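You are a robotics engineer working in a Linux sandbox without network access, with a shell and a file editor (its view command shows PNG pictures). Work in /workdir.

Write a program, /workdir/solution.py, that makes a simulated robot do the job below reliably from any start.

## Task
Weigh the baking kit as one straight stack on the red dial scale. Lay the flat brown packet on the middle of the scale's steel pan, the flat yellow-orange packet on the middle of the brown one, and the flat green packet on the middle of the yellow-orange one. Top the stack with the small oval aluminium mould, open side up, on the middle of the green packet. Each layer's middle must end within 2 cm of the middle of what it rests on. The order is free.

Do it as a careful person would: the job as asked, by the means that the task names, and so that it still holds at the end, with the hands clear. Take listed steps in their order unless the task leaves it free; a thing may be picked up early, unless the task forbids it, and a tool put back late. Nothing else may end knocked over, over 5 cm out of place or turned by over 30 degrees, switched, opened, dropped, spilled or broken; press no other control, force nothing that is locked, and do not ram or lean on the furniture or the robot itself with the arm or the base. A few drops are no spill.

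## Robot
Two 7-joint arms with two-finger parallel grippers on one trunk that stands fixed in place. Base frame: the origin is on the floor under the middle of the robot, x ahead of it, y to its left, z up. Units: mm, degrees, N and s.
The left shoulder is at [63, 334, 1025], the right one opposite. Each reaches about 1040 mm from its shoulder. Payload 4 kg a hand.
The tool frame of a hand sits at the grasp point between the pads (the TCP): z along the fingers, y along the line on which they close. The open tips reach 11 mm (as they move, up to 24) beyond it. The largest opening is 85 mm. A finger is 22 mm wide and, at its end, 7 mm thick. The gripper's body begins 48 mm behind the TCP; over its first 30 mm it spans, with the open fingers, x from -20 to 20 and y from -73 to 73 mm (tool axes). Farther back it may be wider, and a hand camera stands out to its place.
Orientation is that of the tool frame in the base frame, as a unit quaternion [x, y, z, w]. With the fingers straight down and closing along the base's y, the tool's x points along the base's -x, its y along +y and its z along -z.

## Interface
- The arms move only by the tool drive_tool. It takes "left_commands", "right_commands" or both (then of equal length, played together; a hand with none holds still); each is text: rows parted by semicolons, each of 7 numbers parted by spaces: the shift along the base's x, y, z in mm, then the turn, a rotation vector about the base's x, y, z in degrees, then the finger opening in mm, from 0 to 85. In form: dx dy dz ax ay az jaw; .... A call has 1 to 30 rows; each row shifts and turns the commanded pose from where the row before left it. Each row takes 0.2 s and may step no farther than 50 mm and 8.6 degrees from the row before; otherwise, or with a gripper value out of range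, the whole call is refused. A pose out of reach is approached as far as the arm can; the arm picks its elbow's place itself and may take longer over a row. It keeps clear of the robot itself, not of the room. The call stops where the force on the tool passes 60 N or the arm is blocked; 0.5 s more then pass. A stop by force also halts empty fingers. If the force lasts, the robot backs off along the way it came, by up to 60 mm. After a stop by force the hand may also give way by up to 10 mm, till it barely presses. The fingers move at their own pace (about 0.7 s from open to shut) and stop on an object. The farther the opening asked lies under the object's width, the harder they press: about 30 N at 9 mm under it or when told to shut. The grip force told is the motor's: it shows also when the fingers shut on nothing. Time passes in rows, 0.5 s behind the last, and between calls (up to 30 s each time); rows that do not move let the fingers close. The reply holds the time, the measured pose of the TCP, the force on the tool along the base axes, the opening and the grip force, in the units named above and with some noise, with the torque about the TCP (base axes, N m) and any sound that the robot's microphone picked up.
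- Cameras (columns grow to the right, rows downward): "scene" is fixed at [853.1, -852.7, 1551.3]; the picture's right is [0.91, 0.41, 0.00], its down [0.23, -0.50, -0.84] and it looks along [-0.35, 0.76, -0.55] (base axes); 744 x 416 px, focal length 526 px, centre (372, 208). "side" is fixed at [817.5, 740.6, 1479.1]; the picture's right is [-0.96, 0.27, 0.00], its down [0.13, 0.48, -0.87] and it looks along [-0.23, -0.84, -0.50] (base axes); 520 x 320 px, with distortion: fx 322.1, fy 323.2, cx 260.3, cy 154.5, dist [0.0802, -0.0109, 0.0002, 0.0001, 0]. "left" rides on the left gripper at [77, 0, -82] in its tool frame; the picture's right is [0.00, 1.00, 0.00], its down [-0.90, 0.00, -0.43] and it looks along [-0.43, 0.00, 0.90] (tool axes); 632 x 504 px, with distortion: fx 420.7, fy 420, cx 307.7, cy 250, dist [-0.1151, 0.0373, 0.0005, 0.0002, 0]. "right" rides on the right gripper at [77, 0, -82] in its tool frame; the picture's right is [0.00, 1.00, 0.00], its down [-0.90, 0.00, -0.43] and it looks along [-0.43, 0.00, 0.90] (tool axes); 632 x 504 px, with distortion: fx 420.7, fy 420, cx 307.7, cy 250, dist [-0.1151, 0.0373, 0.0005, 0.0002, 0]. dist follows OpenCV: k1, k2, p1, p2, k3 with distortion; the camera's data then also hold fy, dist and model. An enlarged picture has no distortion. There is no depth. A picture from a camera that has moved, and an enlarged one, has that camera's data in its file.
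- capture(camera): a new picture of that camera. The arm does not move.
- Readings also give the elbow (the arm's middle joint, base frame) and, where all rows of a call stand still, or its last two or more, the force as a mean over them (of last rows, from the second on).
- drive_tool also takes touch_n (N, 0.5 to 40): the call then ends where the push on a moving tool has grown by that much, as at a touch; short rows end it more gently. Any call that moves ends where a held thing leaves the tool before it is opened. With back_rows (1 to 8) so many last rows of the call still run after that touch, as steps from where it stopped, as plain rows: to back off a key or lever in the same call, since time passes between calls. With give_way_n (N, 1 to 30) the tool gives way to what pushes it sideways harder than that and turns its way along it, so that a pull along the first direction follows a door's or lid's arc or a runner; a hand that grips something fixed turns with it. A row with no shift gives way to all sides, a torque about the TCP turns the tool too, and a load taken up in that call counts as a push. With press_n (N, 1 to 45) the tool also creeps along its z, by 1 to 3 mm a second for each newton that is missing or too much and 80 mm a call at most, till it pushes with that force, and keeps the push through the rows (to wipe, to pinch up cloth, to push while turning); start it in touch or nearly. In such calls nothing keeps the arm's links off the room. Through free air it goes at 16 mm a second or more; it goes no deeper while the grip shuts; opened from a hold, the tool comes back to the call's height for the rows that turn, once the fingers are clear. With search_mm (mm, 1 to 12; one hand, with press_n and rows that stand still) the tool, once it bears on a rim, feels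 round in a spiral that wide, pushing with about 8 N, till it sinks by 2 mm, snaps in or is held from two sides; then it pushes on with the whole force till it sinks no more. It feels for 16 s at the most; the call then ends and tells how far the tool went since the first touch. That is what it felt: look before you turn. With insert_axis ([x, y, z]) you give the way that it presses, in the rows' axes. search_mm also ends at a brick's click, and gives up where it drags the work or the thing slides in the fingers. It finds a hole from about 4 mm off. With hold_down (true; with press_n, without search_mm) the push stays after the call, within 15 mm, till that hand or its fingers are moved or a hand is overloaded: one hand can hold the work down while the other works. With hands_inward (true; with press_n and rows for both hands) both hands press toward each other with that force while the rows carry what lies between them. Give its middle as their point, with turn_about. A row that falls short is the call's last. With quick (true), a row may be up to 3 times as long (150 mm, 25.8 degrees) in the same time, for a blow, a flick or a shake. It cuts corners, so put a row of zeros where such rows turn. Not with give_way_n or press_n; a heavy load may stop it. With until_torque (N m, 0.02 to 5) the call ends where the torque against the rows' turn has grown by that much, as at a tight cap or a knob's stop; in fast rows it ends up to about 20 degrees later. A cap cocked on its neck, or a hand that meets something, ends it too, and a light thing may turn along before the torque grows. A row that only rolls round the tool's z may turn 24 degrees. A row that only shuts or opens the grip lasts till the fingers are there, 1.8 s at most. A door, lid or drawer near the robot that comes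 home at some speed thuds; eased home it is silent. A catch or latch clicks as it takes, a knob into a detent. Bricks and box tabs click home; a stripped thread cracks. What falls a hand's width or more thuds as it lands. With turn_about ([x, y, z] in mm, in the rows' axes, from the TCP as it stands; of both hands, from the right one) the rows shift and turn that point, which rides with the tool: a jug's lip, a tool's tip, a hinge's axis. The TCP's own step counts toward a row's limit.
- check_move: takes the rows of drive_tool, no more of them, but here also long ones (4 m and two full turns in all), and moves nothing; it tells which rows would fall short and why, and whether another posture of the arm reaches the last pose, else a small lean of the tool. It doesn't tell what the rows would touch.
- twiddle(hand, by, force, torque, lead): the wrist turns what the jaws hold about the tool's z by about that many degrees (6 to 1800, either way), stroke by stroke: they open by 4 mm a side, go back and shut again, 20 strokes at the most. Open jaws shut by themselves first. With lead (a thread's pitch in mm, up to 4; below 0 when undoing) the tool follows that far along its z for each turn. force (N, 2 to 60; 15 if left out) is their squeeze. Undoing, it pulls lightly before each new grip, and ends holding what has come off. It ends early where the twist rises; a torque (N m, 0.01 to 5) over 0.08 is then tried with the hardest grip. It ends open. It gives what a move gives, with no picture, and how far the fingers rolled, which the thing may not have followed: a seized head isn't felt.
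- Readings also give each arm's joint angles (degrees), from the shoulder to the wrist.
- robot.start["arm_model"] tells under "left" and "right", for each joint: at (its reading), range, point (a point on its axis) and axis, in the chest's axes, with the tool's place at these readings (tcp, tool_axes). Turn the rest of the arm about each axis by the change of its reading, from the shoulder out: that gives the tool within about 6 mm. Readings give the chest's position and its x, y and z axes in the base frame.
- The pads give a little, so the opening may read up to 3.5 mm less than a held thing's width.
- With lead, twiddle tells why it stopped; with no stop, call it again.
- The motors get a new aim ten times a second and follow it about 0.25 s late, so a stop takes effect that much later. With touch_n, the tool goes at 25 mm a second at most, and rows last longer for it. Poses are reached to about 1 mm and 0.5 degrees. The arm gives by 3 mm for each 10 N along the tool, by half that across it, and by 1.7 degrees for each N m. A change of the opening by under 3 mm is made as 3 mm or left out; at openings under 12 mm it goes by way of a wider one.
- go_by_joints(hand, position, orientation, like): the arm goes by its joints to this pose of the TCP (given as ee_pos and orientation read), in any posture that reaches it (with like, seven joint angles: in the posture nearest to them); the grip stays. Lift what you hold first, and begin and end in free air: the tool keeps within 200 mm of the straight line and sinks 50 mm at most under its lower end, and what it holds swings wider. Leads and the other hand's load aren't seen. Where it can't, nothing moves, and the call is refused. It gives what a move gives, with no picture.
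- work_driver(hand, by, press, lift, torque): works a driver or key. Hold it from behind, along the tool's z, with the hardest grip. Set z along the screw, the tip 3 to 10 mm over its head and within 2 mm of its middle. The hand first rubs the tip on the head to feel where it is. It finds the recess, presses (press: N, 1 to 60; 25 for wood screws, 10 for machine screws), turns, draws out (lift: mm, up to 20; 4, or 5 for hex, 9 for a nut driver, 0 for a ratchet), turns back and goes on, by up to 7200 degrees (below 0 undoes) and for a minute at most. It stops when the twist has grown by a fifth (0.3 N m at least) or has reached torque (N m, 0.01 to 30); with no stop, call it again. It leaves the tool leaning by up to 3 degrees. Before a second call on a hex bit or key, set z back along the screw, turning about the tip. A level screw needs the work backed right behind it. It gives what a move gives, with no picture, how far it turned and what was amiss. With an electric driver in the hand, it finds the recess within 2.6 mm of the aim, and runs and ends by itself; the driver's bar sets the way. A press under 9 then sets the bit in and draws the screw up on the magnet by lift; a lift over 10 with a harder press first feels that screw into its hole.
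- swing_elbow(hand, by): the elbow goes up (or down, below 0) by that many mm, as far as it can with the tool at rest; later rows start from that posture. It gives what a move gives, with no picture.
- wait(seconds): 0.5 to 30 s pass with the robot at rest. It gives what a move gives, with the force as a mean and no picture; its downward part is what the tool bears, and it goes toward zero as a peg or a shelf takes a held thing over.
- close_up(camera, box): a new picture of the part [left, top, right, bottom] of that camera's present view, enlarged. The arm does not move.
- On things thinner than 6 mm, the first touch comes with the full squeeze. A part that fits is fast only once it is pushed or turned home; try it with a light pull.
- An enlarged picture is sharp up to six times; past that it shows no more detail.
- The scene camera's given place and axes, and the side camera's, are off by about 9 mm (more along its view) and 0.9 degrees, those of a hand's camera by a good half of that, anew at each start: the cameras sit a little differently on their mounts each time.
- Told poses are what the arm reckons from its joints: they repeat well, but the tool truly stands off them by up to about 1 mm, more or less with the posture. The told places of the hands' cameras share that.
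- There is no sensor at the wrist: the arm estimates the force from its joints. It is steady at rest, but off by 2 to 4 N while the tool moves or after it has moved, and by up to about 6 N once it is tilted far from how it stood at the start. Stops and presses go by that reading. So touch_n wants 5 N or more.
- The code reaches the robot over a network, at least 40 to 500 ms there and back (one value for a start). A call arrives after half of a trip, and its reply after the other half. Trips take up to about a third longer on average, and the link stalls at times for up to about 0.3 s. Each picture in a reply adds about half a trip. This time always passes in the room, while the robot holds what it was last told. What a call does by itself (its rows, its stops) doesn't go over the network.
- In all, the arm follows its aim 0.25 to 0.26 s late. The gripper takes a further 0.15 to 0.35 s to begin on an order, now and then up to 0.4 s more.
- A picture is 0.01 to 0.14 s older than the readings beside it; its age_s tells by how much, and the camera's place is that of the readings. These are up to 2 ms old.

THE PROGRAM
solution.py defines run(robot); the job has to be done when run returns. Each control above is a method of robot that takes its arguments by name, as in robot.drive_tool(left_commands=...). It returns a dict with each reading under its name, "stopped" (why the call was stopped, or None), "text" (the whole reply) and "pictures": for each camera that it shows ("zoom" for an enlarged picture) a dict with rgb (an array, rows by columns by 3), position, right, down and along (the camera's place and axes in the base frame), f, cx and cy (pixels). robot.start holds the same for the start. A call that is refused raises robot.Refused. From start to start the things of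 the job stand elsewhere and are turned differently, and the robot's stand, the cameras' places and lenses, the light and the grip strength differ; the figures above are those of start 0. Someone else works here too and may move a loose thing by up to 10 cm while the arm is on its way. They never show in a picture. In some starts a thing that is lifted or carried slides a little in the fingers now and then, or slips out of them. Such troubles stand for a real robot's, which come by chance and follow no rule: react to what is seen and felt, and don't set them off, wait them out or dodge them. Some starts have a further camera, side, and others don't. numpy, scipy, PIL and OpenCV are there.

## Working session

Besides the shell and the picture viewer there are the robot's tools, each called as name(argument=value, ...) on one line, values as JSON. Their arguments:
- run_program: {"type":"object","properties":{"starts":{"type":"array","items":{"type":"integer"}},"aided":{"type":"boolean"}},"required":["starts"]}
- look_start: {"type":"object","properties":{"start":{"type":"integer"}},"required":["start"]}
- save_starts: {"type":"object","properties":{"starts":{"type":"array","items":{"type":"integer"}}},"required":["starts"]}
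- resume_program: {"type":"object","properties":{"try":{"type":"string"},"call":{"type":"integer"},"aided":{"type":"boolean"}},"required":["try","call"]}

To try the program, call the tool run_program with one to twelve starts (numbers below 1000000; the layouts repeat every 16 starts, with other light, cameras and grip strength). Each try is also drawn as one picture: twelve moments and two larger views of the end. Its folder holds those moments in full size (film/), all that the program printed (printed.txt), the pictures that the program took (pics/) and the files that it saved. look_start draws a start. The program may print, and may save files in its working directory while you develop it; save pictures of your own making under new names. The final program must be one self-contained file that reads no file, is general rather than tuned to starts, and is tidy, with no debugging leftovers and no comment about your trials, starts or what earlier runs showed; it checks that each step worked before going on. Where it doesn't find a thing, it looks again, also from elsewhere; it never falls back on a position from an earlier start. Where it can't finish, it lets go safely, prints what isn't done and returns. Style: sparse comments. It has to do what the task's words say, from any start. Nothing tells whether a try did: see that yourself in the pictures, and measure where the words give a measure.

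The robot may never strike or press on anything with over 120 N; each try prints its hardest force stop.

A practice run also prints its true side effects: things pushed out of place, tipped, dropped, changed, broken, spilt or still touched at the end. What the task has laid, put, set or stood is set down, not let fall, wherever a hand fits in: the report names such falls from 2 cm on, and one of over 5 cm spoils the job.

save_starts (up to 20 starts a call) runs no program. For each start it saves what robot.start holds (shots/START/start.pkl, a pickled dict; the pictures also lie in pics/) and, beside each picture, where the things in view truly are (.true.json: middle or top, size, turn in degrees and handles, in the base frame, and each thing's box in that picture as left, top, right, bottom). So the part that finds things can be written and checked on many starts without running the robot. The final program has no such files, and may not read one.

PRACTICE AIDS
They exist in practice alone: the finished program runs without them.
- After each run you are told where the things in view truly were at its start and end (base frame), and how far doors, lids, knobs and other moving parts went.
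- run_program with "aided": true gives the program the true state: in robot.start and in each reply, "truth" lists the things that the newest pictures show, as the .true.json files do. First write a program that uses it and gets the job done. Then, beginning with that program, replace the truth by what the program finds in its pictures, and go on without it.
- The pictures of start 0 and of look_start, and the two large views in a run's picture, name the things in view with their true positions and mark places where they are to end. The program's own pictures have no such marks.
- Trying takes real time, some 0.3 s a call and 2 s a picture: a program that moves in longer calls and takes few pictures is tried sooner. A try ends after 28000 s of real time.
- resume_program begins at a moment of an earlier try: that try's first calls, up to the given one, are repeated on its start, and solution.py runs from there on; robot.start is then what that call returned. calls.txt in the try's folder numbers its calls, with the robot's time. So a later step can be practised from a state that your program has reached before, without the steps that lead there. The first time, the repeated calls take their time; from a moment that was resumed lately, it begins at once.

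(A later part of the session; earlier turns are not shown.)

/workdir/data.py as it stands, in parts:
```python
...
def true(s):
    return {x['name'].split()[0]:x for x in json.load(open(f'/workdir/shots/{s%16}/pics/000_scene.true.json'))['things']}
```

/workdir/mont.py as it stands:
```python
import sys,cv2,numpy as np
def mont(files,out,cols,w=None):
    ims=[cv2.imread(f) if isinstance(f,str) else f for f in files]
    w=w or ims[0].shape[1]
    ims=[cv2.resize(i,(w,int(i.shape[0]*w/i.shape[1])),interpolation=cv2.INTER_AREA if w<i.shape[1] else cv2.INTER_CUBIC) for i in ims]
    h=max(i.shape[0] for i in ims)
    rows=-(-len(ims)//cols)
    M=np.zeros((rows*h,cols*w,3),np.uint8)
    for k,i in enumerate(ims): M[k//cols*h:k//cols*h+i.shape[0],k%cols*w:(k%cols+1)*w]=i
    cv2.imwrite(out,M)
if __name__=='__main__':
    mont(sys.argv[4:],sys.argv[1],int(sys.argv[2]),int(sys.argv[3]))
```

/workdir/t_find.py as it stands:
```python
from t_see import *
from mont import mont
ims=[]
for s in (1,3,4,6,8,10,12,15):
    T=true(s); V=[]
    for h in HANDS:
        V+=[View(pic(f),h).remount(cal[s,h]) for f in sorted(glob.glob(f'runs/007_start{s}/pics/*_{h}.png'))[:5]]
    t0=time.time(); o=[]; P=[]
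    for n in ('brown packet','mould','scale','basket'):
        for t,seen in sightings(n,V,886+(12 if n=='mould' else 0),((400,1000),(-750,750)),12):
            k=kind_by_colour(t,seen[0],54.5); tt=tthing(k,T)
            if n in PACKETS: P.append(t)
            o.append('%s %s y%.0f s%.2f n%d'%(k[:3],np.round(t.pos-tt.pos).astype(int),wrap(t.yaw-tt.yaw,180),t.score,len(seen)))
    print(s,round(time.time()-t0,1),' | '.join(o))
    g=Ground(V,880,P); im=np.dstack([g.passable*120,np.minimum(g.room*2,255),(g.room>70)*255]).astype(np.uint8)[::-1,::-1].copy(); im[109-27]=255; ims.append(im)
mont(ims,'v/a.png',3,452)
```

```bash
cd /workdir && sed -i 's/k=kind_by_colour(t,seen\[0\],54.5); tt=tthing(k,T)/k=kind_by_colour(t,seen[0],54.5)\n            if k is None: o.append("NONE %s %s s%.2f n%d %s"%(n,t.pos.round(),t.score,len(seen),np.round(colour_inside(t,seen[0]),2))); continue\n            tt=tthing(k,T)/' t_find.py && time python3 t_find.py
```

```text
1 14.7 yel [2 0 0] y-0 s1.00 n8 | bro [2 0 1] y0 s1.00 n8 | gre [1 0 1] y0 s1.00 n8 | NONE brown packet [ 543. -181.  882.] s0.57 n3 [29.76  0.81  0.6   0.16] | gre [  0 -31   2] y0 s0.95 n1 | yel [-15  20   3] y90 s0.73 n1 | gre [-16 -20   7] y-89 s0.65 n1 | mou [0 0 0] y-0 s1.00 n5 | mou [  11 -558    2] y33 s0.66 n1 | sca [0 0 2] y-0 s0.87 n3 | sca [-44   6  23] y90 s0.56 n2 | sca [-387  284   13] y-0 s0.69 n1 | sca [-427  637    8] y-0 s0.65 n1 | sca [-392  103    9] y-0 s0.65 n1 | sca [-53 -20  28] y90 s0.59 n1 | bas [-14 -19   9] y2 s0.70 n3 | bas [-26  -2 -10] y-9 s0.57 n4 | bas [-10   2   5] y-1 s0.52 n4 | bas [ 20 -12   9] y8 s0.49 n4 | bas [ 76 -14 -26] y-22 s0.47 n4 | bas [ 65 -36  -7] y-35 s0.47 n1
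3 15.3 gre [ 1 -1  1] y0 s1.00 n9 | yel [1 0 0] y0 s1.00 n7 | bro [ 2  2 -3] y-0 s1.00 n4 | gre [  0 -30   2] y0 s0.69 n5 | bro [  4 -33  -5] y-0 s0.88 n2 | gre [-15 -18   1] y-89 s0.76 n2 | gre [ 16 -17   9] y89 s0.72 n2 | bro [ 16 -15  -3] y-90 s0.82 n1 | yel [-3 33  1] y1 s0.76 n1 | bro [ 134 1122    4] y-30 s0.72 n1 | bro [-5 33  1] y-3 s0.64 n1 | mou [1 0 1] y0 s1.00 n6 | mou [ 241 -245   -7] y-30 s0.69 n1 | sca [ 1  1 -2] y-0 s0.94 n3 | sca [-401  -71   12] y0 s0.72 n1 | sca [-427  431    5] y0 s0.65 n1 | sca [-33   8  20] y-90 s0.61 n1 | sca [-427  632    8] y-0 s0.60 n1 | sca [-257  -61    3] y-0 s0.58 n1 | sca [-346  236    8] y90 s0.58 n1 | sca [-56 -17  22] y-90 s0.51 n1 | bas [-2 -6  3] y0 s0.55 n4 | bas [-21  -8   4] y-1 s0.53 n4 | bas [32 -6 -5] y14 s0.53 n3 | bas [-92   2  19] y24 s0.48 n1 | bas [-130   15   11] y-20 s0.48 n1
4 16.0 gre [-1  1 -2] y0 s1.00 n8 | bro [-1  1 -1] y-0 s1.00 n7 | yel [-1  1 -2] y0 s1.00 n6 | gre [-2 21  0] y0 s0.70 n8 | bro [ 0 22  0] y-1 s0.68 n4 | gre [-20  36   2] y89 s0.82 n2 | yel [ -1 -19  -1] y-0 s0.61 n2 | bro [ -2 -32  -2] y-1 s0.85 n1 | gre [-33 -20  19] y90 s0.83 n1 | gre [-332  261   10] y-6 s0.81 n1 | gre [-21  15   2] y90 s0.78 n1 | gre [ -4 -31   2] y0 s0.64 n1 | mou [-1  1 -2] y-0 s1.00 n4 | mou [ 228 -259    3] y22 s0.70 n1 | sca [-2  1 -3] y-0 s0.99 n3 | sca [-23 300   2] y60 s0.52 n2 | sca [-351  276    5] y-90 s0.72 n1 | sca [-402  262   12] y0 s0.69 n1 | sca [-428  675   11] y-0 s0.66 n1 | sca [-171    8  -12] y0 s0.66 n1 | sca [-35 653  11] y-14 s0.61 n1 | sca [-50  -7  13] y-90 s0.59 n1 | bas [-11   9   2] y0 s0.66 n4 | bas [-5 -6 -1] y-1 s0.63 n4 | bas [ 39  -4 -14] y-13 s0.50 n4 | bas [ 82 -16 -31] y-24 s0.49 n4
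6 15.3 gre [ 0 -1  0] y-0 s1.00 n9 | yel [ 0 -1  0] y-0 s1.00 n7 | bro [-1 -1  0] y0 s1.00 n7 | gre [-1 31  3] y-0 s0.70 n6 | gre [ -2 -31   1] y0 s0.66 n3 | yel [ -1 -34   6] y-0 s0.76 n2 | bro [-20 363   9] y84 s0.92 n1 | bro [-315  342   19] y-0 s0.81 n1 | yel [ 17 -22  -4] y90 s0.77 n1 | bro [-316  252   20] y-0 s0.75 n1 | gre [-177   84    8] y-5 s0.74 n1 | bro [-19 -19   7] y90 s0.67 n1 | bro [220 340   5] y-6 s0.62 n1 | bro [230 393   5] y-7 s0.62 n1 | mou [ 0  0 -1] y0 s1.00 n6 | mou [ 250 -253    0] y38 s0.71 n1 | mou [-19  18   7] y49 s0.66 n1 | sca [-2 -1 -1] y0 s0.93 n3 | sca [-171  -18   -8] y0 s0.72 n1 | sca [-54  -7  20] y-89 s0.64 n1 | sca [-258  -36   10] y-0 s0.62 n1 | sca [-128  262    4] y90 s0.58 n1 | sca [-36 279   9] y45 s0.56 n1 | sca [-65 614   1] y-22 s0.54 n1 | bas [-3 -5  1] y-1 s0.80 n5 | bas [-22  -4   1] y-0 s0.67 n3 | bas [ 45  -7 -12] y-15 s0.47 n4 | bas [-17   8   3] y3 s0.49 n3 | bas [ 72 -23 -12] y-28 s0.48 n3 | bas [-109  -36   18] y15 s0.42 n2
8 13.6 gre [1 0 0] y0 s1.00 n8 | yel [1 0 1] y0 s1.00 n6 | bro [ 1 -2  0] y-0 s1.00 n4 | gre [14 21  4] y90 s0.76 n1 | gre [-26  19   6] y89 s0.71 n1 | bro [-39 -24  18] y-89 s0.62 n1 | yel [  0 -33   7] y1 s0.61 n1 | mou [ 0  0 -1] y-0 s1.00 n6 | sca [-1  1  5] y0 s0.81 n3 | sca [-428  473    4] y-0 s0.72 n1 | sca [-360  255   13] y0 s0.70 n1 | sca [-428  675    9] y-0 s0.65 n1 | sca [-169  -13   -9] y1 s0.65 n1 | sca [-255  -17    5] y-0 s0.59 n1 | bas [-10  -8   3] y1 s0.69 n5 | bas [-16   5  -5] y2 s0.47 n3 | bas [ 88 -18 -35] y-25 s0.41 n3 | bas [-83  -6  -4] y27 s0.37 n2 | bas [-122   14   11] y-25 s0.50 n1 | bas [ 62 -33   0] y-29 s0.45 n1
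10 14.5 yel [0 2 1] y-0 s1.00 n7 | gre [ 0  0 -3] y-0 s1.00 n7 | bro [0 1 1] y0 s1.00 n4 | yel [-17 -15   3] y-90 s0.78 n4 | NONE brown packet [698. 185. 879.] s0.78 n4 [97.02  0.52  0.35  0.45] | gre [-3 51  0] y4 s0.66 n4 | gre [ 14 -21   7] y89 s0.81 n1 | gre [141 391  11] y-24 s0.78 n1 | yel [ 14 -17  -1] y89 s0.74 n1 | gre [214  95  13] y-82 s0.73 n1 | yel [ -1 -12   5] y0 s0.68 n1 | bro [-387  558   54] y-0 s0.67 n1 | mou [ 1  0 -3] y1 s1.00 n5 | mou [ 235 -253  -13] y-34 s0.82 n1 | mou [ 260 -261   -6] y6 s0.68 n1 | sca [-1  1  2] y0 s0.93 n6 | sca [-169   43    1] y-2 s0.63 n3 | sca [-353  241   13] y90 s0.70 n2 | sca [-171    8   -8] y-0 s0.68 n1 | sca [-382 -545    8] y-0 s0.65 n1 | sca [-258  308   -3] y-1 s0.55 n1 | sca [-260 -418    3] y0 s0.54 n1 | sca [-428 -396   13] y0 s0.53 n1 | bas [-21  -2 -19] y-6 s0.52 n4 | bas [ 76 -21 -17] y-27 s0.52 n3 | bas [-13 -24   8] y1 s0.60 n2 | bas [-122    7   30] y-19 s0.54 n2 | bas [-84 -13  -5] y29 s0.40 n2
12 14.0 yel [ 0  0 -1] y-0 s1.00 n7 | gre [ 0  0 -3] y-0 s1.00 n6 | bro [ 0 -1 -1] y-0 s1.00 n4 | yel [  0 -33   1] y-1 s0.85 n5 | yel [-21 -22   4] y89 s0.65 n3 | bro [258 681   2] y-7 s0.67 n1 | bro [-27 -21   6] y90 s0.65 n1 | bro [ 215 1178    4] y-28 s0.64 n1 | mou [-1  0 -3] y-0 s1.00 n6 | mou [ 250 -263  -18] y-9 s0.64 n2 | sca [-1 -1  0] y-0 s1.00 n3 | sca [ 7 16 29] y90 s0.86 n1 | sca [-257  -10    0] y-0 s0.64 n1 | sca [-426  674    9] y-0 s0.64 n1 | sca [-28 652  -2] y-15 s0.63 n1 | bas [-12   8   0] y-0 s0.73 n4 | bas [-12  -6  -9] y-1 s0.60 n5 | bas [ 88 -23 -25] y-30 s0.46 n4 | bas [ 76 -16 -31] y-21 s0.42 n3 | bas [-59 -11  16] y-2 s0.40 n2 | bas [-119   14    7] y-24 s0.50 n1 | bas [-84   9  31] y19 s0.42 n1 | bas [ 137 -474  -32] y48 s0.41 n1
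15 14.7 gre [ 0 -1  1] y-0 s1.00 n9 | yel [0 0 1] y0 s1.00 n8 | bro [0 0 0] y0 s1.00 n7 | NONE brown packet [665.   3. 879.] s0.81 n4 [103.85   0.49   0.31   0.32] | yel [ -1 -38   1] y0 s0.84 n3 | yel [-17  15   0] y88 s0.86 n2 | bro [-16 -16   3] y-90 s0.75 n2 | gre [-17 -18   2] y-90 s0.73 n2 | bro [-143   -6   56] y0 s0.72 n1 | mou [ 0 -2 -1] y-0 s1.00 n5 | mou [ 233 -257    2] y20 s0.85 n1 | sca [0 0 1] y0 s0.96 n4 | sca [-367  335   14] y1 s0.72 n1 | sca [-49  -8  30] y90 s0.67 n1 | sca [-427  713    9] y-0 s0.66 n1 | sca [-170   26   -6] y0 s0.58 n1 | bas [-4 -9 -1] y-1 s0.62 n4 | bas [-11   5   6] y-1 s0.60 n4 | bas [-20 -12   3] y-3 s0.50 n4 | bas [ 32  -7 -12] y11 s0.46 n4 | bas [ 93 -18 -38] y-27 s0.44 n3 | bas [ 84 -27 -18] y-30 s0.44 n3 | bas [-88  -6  -3] y25 s0.42 n2
real	2m0.251s
user	1m58.779s
sys	0m2.468s
```

```bash
cd /workdir && ls runs/005_start0 runs/005_start0/pics && cut -c1-220 runs/005_start0/printed.txt | head -70
```

```text
runs/005_start0:
calls.txt
film
film.png
pics
printed.txt
shots.pkl
solution.py
x_l0.png
x_l1.png
x_l2.png
x_l3.png
x_r0.png
x_r1.png
x_r2.png
x_r3.png
x_sc0.png
x_sc1.png
x_sc2.png
x_sd0.png
x_sd2.png

runs/005_start0/pics:
000_left.json
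000_left.png
000_right.json
000_right.png
000_scene.json
000_scene.png
000_side.json
000_side.png
004_zoom.json
004_zoom.png
005_zoom.json
005_zoom.png
022_scene.json
022_scene.png
029_scene.json
029_scene.png
031_scene.json
031_scene.png
032_right.json
032_right.png
033_zoom.json
033_zoom.png
036_scene.json
036_scene.png
037_right.json
037_right.png
041_scene.json
041_scene.png
043_scene.json
043_scene.png
046_scene.json
046_scene.png
047_right.json
047_right.png
052_scene.json
052_scene.png
054_scene.json
054_scene.png
056_scene.json
056_scene.png
058_scene.json
058_scene.png
059_right.json
059_right.png
064_scene.json
064_scene.png
065_left.json
065_left.png
067_scene.json
067_scene.png
068_left.json
068_left.png
070_scene.json
070_scene.png
071_left.json
071_left.png
072_zoom.json
072_zoom.png
073_zoom.json
073_zoom.png
076_scene.json
076_scene.png
078_scene.json
078_scene.png
080_scene.json
080_scene.png
082_left.json
082_left.png
right at [ 559.9 -450.5 1049.6] err [-0.1 -0.5 -0.4] 0.3 F [-1.5, 0.6, -1.1] w 55.2 0.0 q [-15.5, 42.4, 34.6, 58.5, -48.0, 109.4, 131.4] elbow [334.1, -413.0, 1333.0] stop None pics []
left at [ 380.1  151.  1150.6] err [0.1 1.  0.6] 0.2 F [0.3, -1.9, 0.5] w 85.2 0.1 q [29.7, 3.9, 9.3, 84.1, -9.9, 88.6, 69.4] elbow [87.9, 320.0, 1445.0] stop None pics []
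right at [ 600.6 -479.4  925.3] err [0.6 0.6 0.3] 0.1 F [0.3, 0.0, -0.3] w 55.2 0.1 q [-18.2, 54.6, 32.2, 57.2, -50.7, 100.2, 137.2] elbow [386.0, -444.0, 1265.9] stop None pics []
right at [ 600.9 -479.2  902.4] err [ 0.9  0.8 17.4] 0 F [0.8, 0.8, 1.2] w 55.2 0.3 q [-18.3, 55.9, 31.3, 58.8, -50.5, 97.7, 138.6] elbow [391.0, -446.1, 1258.2] stop stopped in row 15 (right hand): the force on the tool
expected 902.9581595337684 clock: 16.0
left_ee_pos: [380.1, 150.7, 1150.6]
left_orientation: [-0.704, 0.705, -0.06, -0.061]
left_contact_force: [-0.1, 0.2, 2.0]
left_torque: [0.06, -0.07, 0.04]
left_width: 85.2
left_grasp_force
right at [ 599.5 -480.3  925. ] err [-0.5 -0.3  0. ] 0.2 F [0.7, 0.0, -1.0] w 70.4 0.1 q [-18.7, 54.4, 31.1, 57.3, -49.9, 99.8, 137.0] elbow [384.0, -446.1, 1267.0] stop None pics []
right at [ 599.7 -480.5  899.5] err [-0.3 -0.5 14.5] 0 F [0.4, -0.5, 2.0] w 70.4 0.1 q [-18.8, 56.0, 30.3, 59.0, -49.8, 97.1, 138.6] elbow [390.1, -448.9, 1257.9] stop stopped in row 16 (right hand): the force on the too
expected 899.8099175657097 clock: 21.9
left_ee_pos: [380.1, 150.7, 1150.6]
left_orientation: [-0.704, 0.705, -0.06, -0.061]
left_contact_force: [0.5, 0.0, 1.7]
left_torque: [0.12, 0.02, 0.01]
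left_width: 85.2
left_grasp_force: 
right at [ 599.5 -479.5  925.2] err [-0.5  0.5  0.2] 0.4 F [-0.3, -0.4, -1.4] w 2.0 0.0 q [-19.2, 54.1, 30.0, 57.9, -49.4, 99.1, 136.7] elbow [381.9, -447.9, 1269.3] stop None pics []
right at [ 599.7 -479.7  906.1] err [-0.3  0.3 21.1] 0 F [0.0, 0.3, 1.9] w 2.0 0.1 q [-19.2, 55.2, 29.3, 59.2, -49.4, 97.0, 138.0] elbow [386.2, -450.1, 1263.1] stop stopped in row 12 (right hand): the force on the tool 
expected 906.5190271881344 clock: 27.1
left_ee_pos: [380.1, 150.7, 1150.6]
left_orientation: [-0.704, 0.705, -0.06, -0.062]
left_contact_force: [0.6, -0.5, 1.2]
left_torque: [0.18, 0.04, 0.01]
left_width: 85.2
left_grasp_force:
right at [ 600.2 -480.8  924.6] err [ 0.2 -0.8 -0.4] 0.2 F [1.1, -0.2, -0.9] w 54.8 0.0 q [6.5, 44.3, 44.0, 73.2, -30.4, 74.1, 127.1] elbow [355.9, -303.0, 1323.1] stop None pics []
right at [ 600.2 -480.6  900.1] err [ 0.2 -0.6 15.1] 0 F [0.1, -0.4, 2.7] w 55.2 0.0 q [6.2, 45.6, 42.8, 75.3, -31.0, 70.8, 127.7] elbow [362.8, -304.1, 1315.9] stop stopped in row 14 (right hand): the force on the tool 
expected 900.3244548432492 clock: 33.6
left_ee_pos: [380.1, 150.7, 1150.6]
left_orientation: [-0.704, 0.705, -0.06, -0.062]
left_contact_force: [1.4, -0.9, 1.5]
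left_torque: [0.22, 0.15, -0.01]
left_width: 85.2
left_grasp_force
right at [ 600.8 -480.6  950.4] err [ 0.8 -0.6  0.4] 0.2 F [0.1, 0.8, -1.3] w 72.0 0.2 q [-20.5, 52.8, 27.3, 54.4, -47.1, 101.3, 133.5] elbow [373.0, -452.9, 1276.9] stop None pics []
right at [ 513.5 -398.9  949.3] err [-0.5  1.1 -0.7] 0.1 F [1.1, 0.6, -0.1] w 72.0 0.1 q [-11.4, 37.9, 29.0, 85.8, -43.8, 88.0, 141.4] elbow [314.1, -387.0, 1355.0] stop None pics []
right at [ 513.9 -400.3  904.4] err [-0.1 -0.3 -0.1] 0.3 F [0.7, -0.5, 1.7] w 72.0 0.1 q [-11.7, 41.7, 28.6, 88.5, -45.7, 83.6, 145.6] elbow [335.1, -392.9, 1336.9] stop None pics []
   TRUE cornstarch packet [514.0, -395.0, 886.0] 0.0 0 [880.0, 892.0] 
right at [ 514.7 -399.9  905. ] err [0.7 0.1 0.5] 0.6 F [0.1, -0.9, -0.1] w 60.0 0.0 q [-11.8, 41.4, 28.6, 89.0, -46.2, 83.2, 145.8] elbow [333.0, -394.1, 1338.0] stop None pics []
right at [ 513.6 -399.8  904.2] err [-0.4  0.2 -0.3] 0.2 F [0.5, -1.0, -0.4] w 56.0 0.1 q [-11.6, 41.6, 28.6, 88.7, -45.7, 83.4, 145.6] elbow [334.9, -392.9, 1337.2] stop None pics []
right at [ 514.1 -400.5  904.2] err [ 0.1 -0.5 -0.3] 0.5 F [-0.1, 1.3, -0.8] w 55.2 17.3 q [-11.4, 41.4, 28.7, 88.8, -45.5, 83.0, 145.5] elbow [334.0, -392.1, 1339.1] stop None pics []
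right at [ 513.9 -399.4  905.4] err [-0.1  0.6  0.9] 0.3 F [0.0, 0.1, -1.0] w 55.2 17.3 q [-11.6, 41.5, 28.5, 88.6, -45.6, 83.5, 145.4] elbow [334.1, -393.1, 1337.7] stop None pics []
right at [ 514.1 -400.3  904.8] err [ 0.1 -0.3  0.3] 0.2 F [0.6, 0.6, 2.5] w 55.2 22.8 q [-11.8, 41.4, 28.4, 88.9, -45.9, 83.2, 145.6] elbow [334.2, -394.1, 1338.1] stop None pics []
   TRUE cornstarch packet [514.0, -395.0, 886.0] 0.0 0 [880.0, 893.0] 
right at [ 513.8 -400.1  959.6] err [-0.2 -0.1 -0.4] 0.4 F [-1.1, 0.6, -2.3] w 55.2 23.5 q [-11.1, 37.2, 29.9, 85.3, -44.0, 89.2, 141.0] elbow [310.9, -385.8, 1357.9] stop None pics []
   TRUE cornstarch packet [514.0, -395.0, 941.0] 0.0 1 [935.0, 948.0] 
right at [ 805.6 -249.7 1149.5] err [ 0.6  0.3 -0.5] 0.4 F [0.1, -1.8, -0.9] w 55.2 22.8 q [24.4, 42.5, 52.1, 44.3, -42.9, 69.8, 15.9] elbow [326.0, -218.0, 1332.1] stop None pics []
   TRUE cornstarch packet [809.0, -248.0, 1131.0] -85.0 1 [1125.0, 1138.0] 
   TRUE dial scale pan None -90.0 None None 
   TRUE pandan packet [588.0, -32.0, 886.0] 0.0 0 [880.0, 892.0] 
   TRUE scale pan [810.0, -250.0, 1081.0] None None None -0.0
right at [ 804.4 -249.8 1112.8] err [-0.6  0.2  0.8] 0.4 F [-0.5, -1.5, -1.1] w 55.2 22.9 q [26.3, 42.6, 51.0, 51.5, -42.7, 64.1, 18.6] elbow [322.0, -209.1, 1331.1] stop None pics []
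right at [ 804.5 -249.6 1103.3] err [-0.5  0.4 13.3] 0.4 F [1.1, -1.6, 1.9] w 55.2 23.3 q [26.7, 42.7, 50.7, 53.4, -42.6, 62.3, 19.3] elbow [321.0, -206.9, 1330.9] stop stopped in row 14 (right hand): the force on the to
   TRUE cornstarch packet [809.0, -248.0, 1085.0] -85.0 0 [1078.0, 1091.0] 
   TRUE dial scale pan None -90.0 None None 
   TRUE pandan packet [588.0, -32.0, 886.0] 0.0 0 [880.0, 892.0] 
   TRUE scale pan [810.0, -250.0, 1078.0] None None None 2.5
right at [ 804.6 -250.1 1103.6] err [-0.4 -0.1 -0.4] 0.4 F [0.2, -0.7, 1.0] w 55.2 23.2 q [26.9, 42.7, 50.9, 53.3, -42.5, 62.3, 18.7] elbow [321.2, -206.1, 1331.2] stop None pics []
   TRUE cornstarch packet [809.0, -249.0, 1085.0] -85.0 0 [1079.0, 1091.0] 
   TRUE dial scale pan None -90.0 None None 
   TRUE pandan packet [588.0, -32.0, 886.0] 0.0 0 [880.0, 892.0] 
   TRUE scale pan [810.0, -250.0, 1079.0] None None None 2.0
right at [ 806.2 -250.4 1103.8] err [ 1.2 -0.4 -0.2] 0.5 F [0.0, -0.1, 0.3] w 72.0 0.1 q [27.0, 42.5, 50.8, 53.8, -42.5, 61.5, 19.4] elbow [320.0, -206.0, 1331.1] stop None pics []
right at [ 788.7 -250.2 1159.3] err [-1.3 -0.2 -0.7] 0.7 F [1.0, -1.5, -0.7] w 72.0 0.0 q [26.3, 39.5, 51.4, 48.2, -40.1, 68.5, 15.6] elbow [307.1, -216.0, 1346.0] stop None pics []
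   TRUE cornstarch packet [809.0, -249.0, 1087.0] -85.0 0 [1081.0, 1093.0] 
   TRUE dial scale pan None -90.0 None None 
```

```bash
cd /workdir && sed -n '/llanera/,$p' runs/005_start0/solution.py | head -40; grep -a '^left at' runs/005_start0/printed.txt | cut -c1-110; cd runs/005_start0 && python3 ../../mont.py ../../v/a.png 4 474 x_r0.png x_r1.png x_r2.png x_r3.png x_l0.png x_l1.png x_l2.png x_l3.png
```

```text
left at [ 380.1  151.  1150.6] err [0.1 1.  0.6] 0.2 F [0.3, -1.9, 0.5] w 85.2 0.1 q [29.7, 3.9, 9.3, 84.1, -9
left at [ 790.3  189.4 1029.6] err [ 0.3 -0.6 -0.4] 0.2 F [0.6, -2.4, 0.0] w 40.4 0.0 q [17.1, 38.9, 6.2, 63.8
left at [793.6 186.6 929.6] err [-0.5  1.   1.1] 0.3 F [0.3, -1.1, 2.9] w 40.4 0.0 q [28.9, 47.7, 17.7, 68.6, 
left at [794.3 184.7 928.8] err [ 0.2 -0.9  0.3] 0.3 F [-1.3, -1.9, 4.4] w 7.6 29.7 q [29.1, 48.0, 17.8, 68.3,
left at [ 793.7  185.8 1027.4] err [-0.4  0.2 -1.1] 0.4 F [-1.1, -1.5, -2.2] w 7.6 29.4 q [26.9, 42.6, 15.1, 5
left at [701.1  -9.6 911.4] err [ 1.1  0.4 -0.1] 0.5 F [-0.8, -3.2, 1.7] w 7.6 29.2 q [50.4, 51.8, 21.2, 64.6,
left at [700.8  -9.6 911.4] err [-0.3  0.   0. ] 0.1 F [-1.3, -3.2, 1.6] w 25.2 0.1 q [50.5, 51.9, 21.2, 64.2,
left at [700.4 -21.5 961. ] err [-0.4  0.1 -0.4] 0.2 F [-0.5, -2.1, -0.8] w 25.2 0.1 q [50.2, 50.0, 20.2, 57.9
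left at [ 689.7   39.6 1030.8] err [-0.3 -0.4  0.8] 0.3 F [1.4, -1.8, 2.4] w 85.2 0.0 q [40.9, 34.1, 14.7, 73.
```

View /workdir/v/a.png

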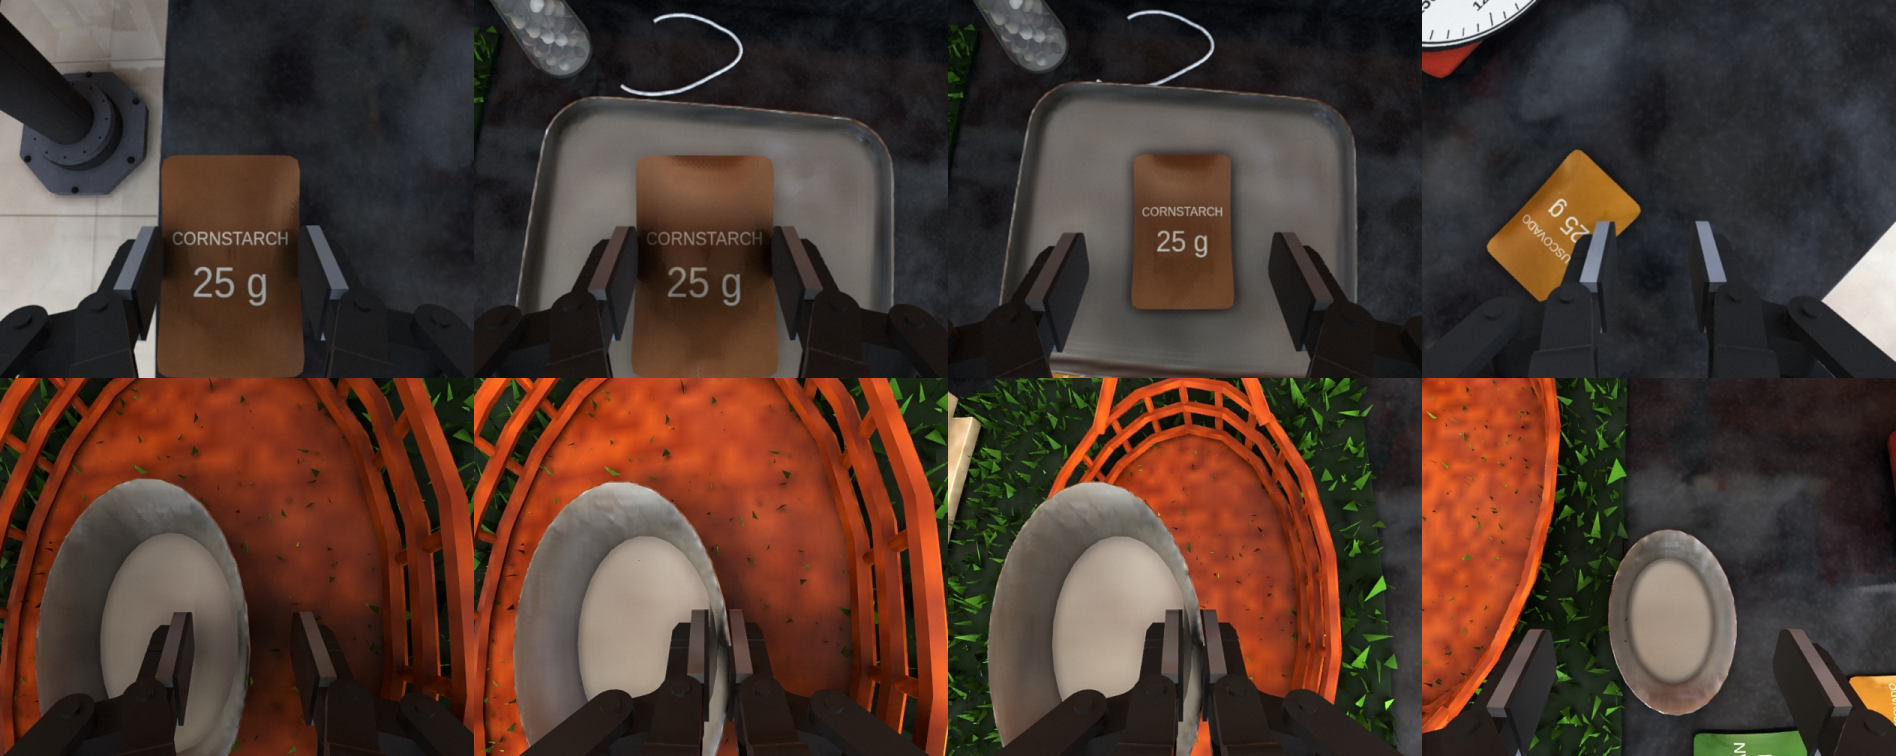

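```bash
cd /workdir && tail -28 runs/005_start0/solution.py | cut -c1-240; grep -a 'TRUE.*llanera\|TRUE.*basket' runs/005_start0/printed.txt
```

```text
    p,_=b.pose(R)
    b.go(R,[(p+(-60,-60,0),aim(0,25))],step=10)
    truth(b,'musc')
    p,_=b.pose(R)
    b.go(R,[(p,aim(-45,25))],turn=5)
    truth(b,'musc')
    b.go(R,[(p+(0,0,60),None)])
    truth(b,'musc'); b.snap('r3','right')
    b.go(R,[((500,-330,1200),aim(0,35))])
    # mould wall
    L='left'
    b.go(L,[((520,250,1200),aim(0,35)),((790,190,1030),aim(0,35))],jaw=40)
    sl=14
    A=Rot.from_euler('x',sl,degrees=True).as_matrix()@aim(0,35)
    c=np.array([801,230-46+4,935-16.]); tcp=c-A[:,2]*12
    b.go(L,[(tcp+(0,-12,50),A),(tcp,A)],step=10)
    truth(b,'mould'); b.snap('l0','left')
    b.go(L,[(tcp,A)],jaw=0)
    truth(b,'mould'); b.snap('l1','left')
    b.go(L,[(tcp+(0,0,100),A)],step=15)
    truth(b,'mould'); b.snap('l2','left'); b.snap('sd2','side',[130,170,290,300]); b.snap('sc2','scene',[450,90,650,230])
    b.go(L,[((700,50,tcp[2]+100),A),((700,-10,tcp[2]-17),A)],step=15)
    truth(b,'mould')
    b.go(L,[(b.pose(L)[0],A)],jaw=25)
    truth(b,'mould')
    b.go(L,[(b.pose(L)[0]+(0,-12,50),A)])
    truth(b,'mould')
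    b.go(L,[((690,40,1030),aim(0,35))],jaw=85); b.snap('l3','left')
   TRUE llanera mould [801.0, 229.0, 916.0] 0.0 0 [898.0, 935.0] 
   TRUE llanera mould [800.0, 225.0, 916.0] 4.0 0 [898.0, 935.0] 
   TRUE llanera mould [800.0, 226.0, 1014.0] 4.0 1 [995.0, 1033.0] 
   TRUE llanera mould [707.0, 31.0, 899.0] 3.0 0 [880.0, 918.0] 
   TRUE llanera mould [707.0, 31.0, 898.0] 4.0 0 [880.0, 917.0] 
   TRUE llanera mould [707.0, 31.0, 898.0] 4.0 0 [880.0, 917.0] 
```

```bash
cd /workdir && python3 - <<'E'
import json,glob,pickle
seen={}
for f in glob.glob('shots/6/pics/*.true.json')+glob.glob('shots/6/*.true.json'):
    d=json.load(open(f))
    for t in (d if isinstance(d,list) else d.get('things',d.get('truth',[]))): seen[t['name']]=t
for n,t in seen.items(): print(n,t.get('centre',t.get('top')),t.get('size'),t.get('yaw'),t.get('foot_top_z'))
st=pickle.load(open('shots/6/start.pkl','rb'))
print([k for k in st]); print([ (j['range']) for j in st['arm_model']['left']['joints']] if 'joints' in st['arm_model']['left'] else st['arm_model']['left'])
print({tuple(pickle.load(open(f'shots/{s}/start.pkl','rb'))['chest position']) for s in range(16)})
E
cat data.py
```

```text
cornstarch packet [688.0, -151.0, 886.0] [55.0, 83.0, 12.0] 0.0 [880.0, 892.0]
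dial scale pan [810.0, -250.0, 1080.0] [170.0, 140.0] -90.0 None
muscovado packet [544.0, -113.0, 886.0] [55.0, 83.0, 12.0] 0.0 [880.0, 892.0]
pandan packet [740.0, 15.0, 886.0] [55.0, 83.0, 12.0] 0.0 [880.0, 892.0]
llanera mould [671.0, 230.0, 916.0] [133.0, 92.0, 37.0] 0.0 [898.0, 935.0]
rattan basket [671.0, 230.0, 933.0] [415.0, 232.0, 82.0] -6.0 [892.0, 974.0]
['stopped', 'text', 'clock', 'left_ee_pos', 'left_orientation', 'left_contact_force', 'left_torque', 'left_width', 'left_grasp_force', 'left_joint angles', 'left_elbow', 'right_ee_pos', 'right_orientation', 'right_contact_force', 'right_torque', 'right_width', 'right_grasp_force', 'right_joint angles', 'right_elbow', 'chest position', 'chest axes', 'pictures', 'arm_model']
{'at': [27.74, 4.89, -5.65, 73.71, 0.48, 101.45, 146.74], 'range': [[-175.0, 175.0], [-126.0, 126.0], [-175.0, 175.0], [2.0, 145.0], [-175.0, 175.0], [-117.0, 117.0], [-175.0, 175.0]], 'point': [[60.0, 330.0, -128.4], [62.5, 334.8, 0.0], [81.3, 332.1, 209.6], [93.7, 318.4, 419.3], [261.0, 201.0, 460.7], [347.7, 143.9, 481.6], [347.5, 143.8, 314.2]], 'axis': [[0.0, 0.0, -1.0], [0.4654, 0.8851, 0.0], [0.0754, -0.0396, 0.9964], [0.5499, 0.8352, -0.0084], [0.8195, -0.5376, 0.1982], [0.5486, 0.8361, -0.0002], [-0.0004, 0.0001, -1.0]], 'slides': [False, False, False, False, False, False, False], 'tcp': [347.5, 143.8, 172.1], 'tool_axes': [[-1.0, 0.0002, 0.0004], [0.0002, 1.0, 0.0001], [-0.0004, 0.0001, -1.0]]}
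{(0.2, -0.1, 1024.8), (0.1, -0.2, 1024.8), (0.0, -0.1, 1025.0), (0.0, 0.0, 1024.7), (0.1, 0.2, 1024.9), (-0.3, -0.0, 1024.7), (0.2, -0.2, 1024.7), (-0.1, -0.1, 1024.8), (0.1, 0.1, 1024.9), (0.0, -0.0, 1024.9), (0.1, -0.1, 1024.7), (-0.3, -0.1, 1025.1), (0.1, -0.0, 1024.8), (0.1, 0.1, 1024.8)}
import glob,json,cv2,re,os,numpy as np
def pic(png):
    d=json.load(open(png[:-4]+'.json')); d['rgb']=cv2.imread(png)[...,::-1].copy(); return d
def true(s):
    return {x['name'].split()[0]:x for x in json.load(open(f'/workdir/shots/{s%16}/pics/000_scene.true.json'))['things']}
```

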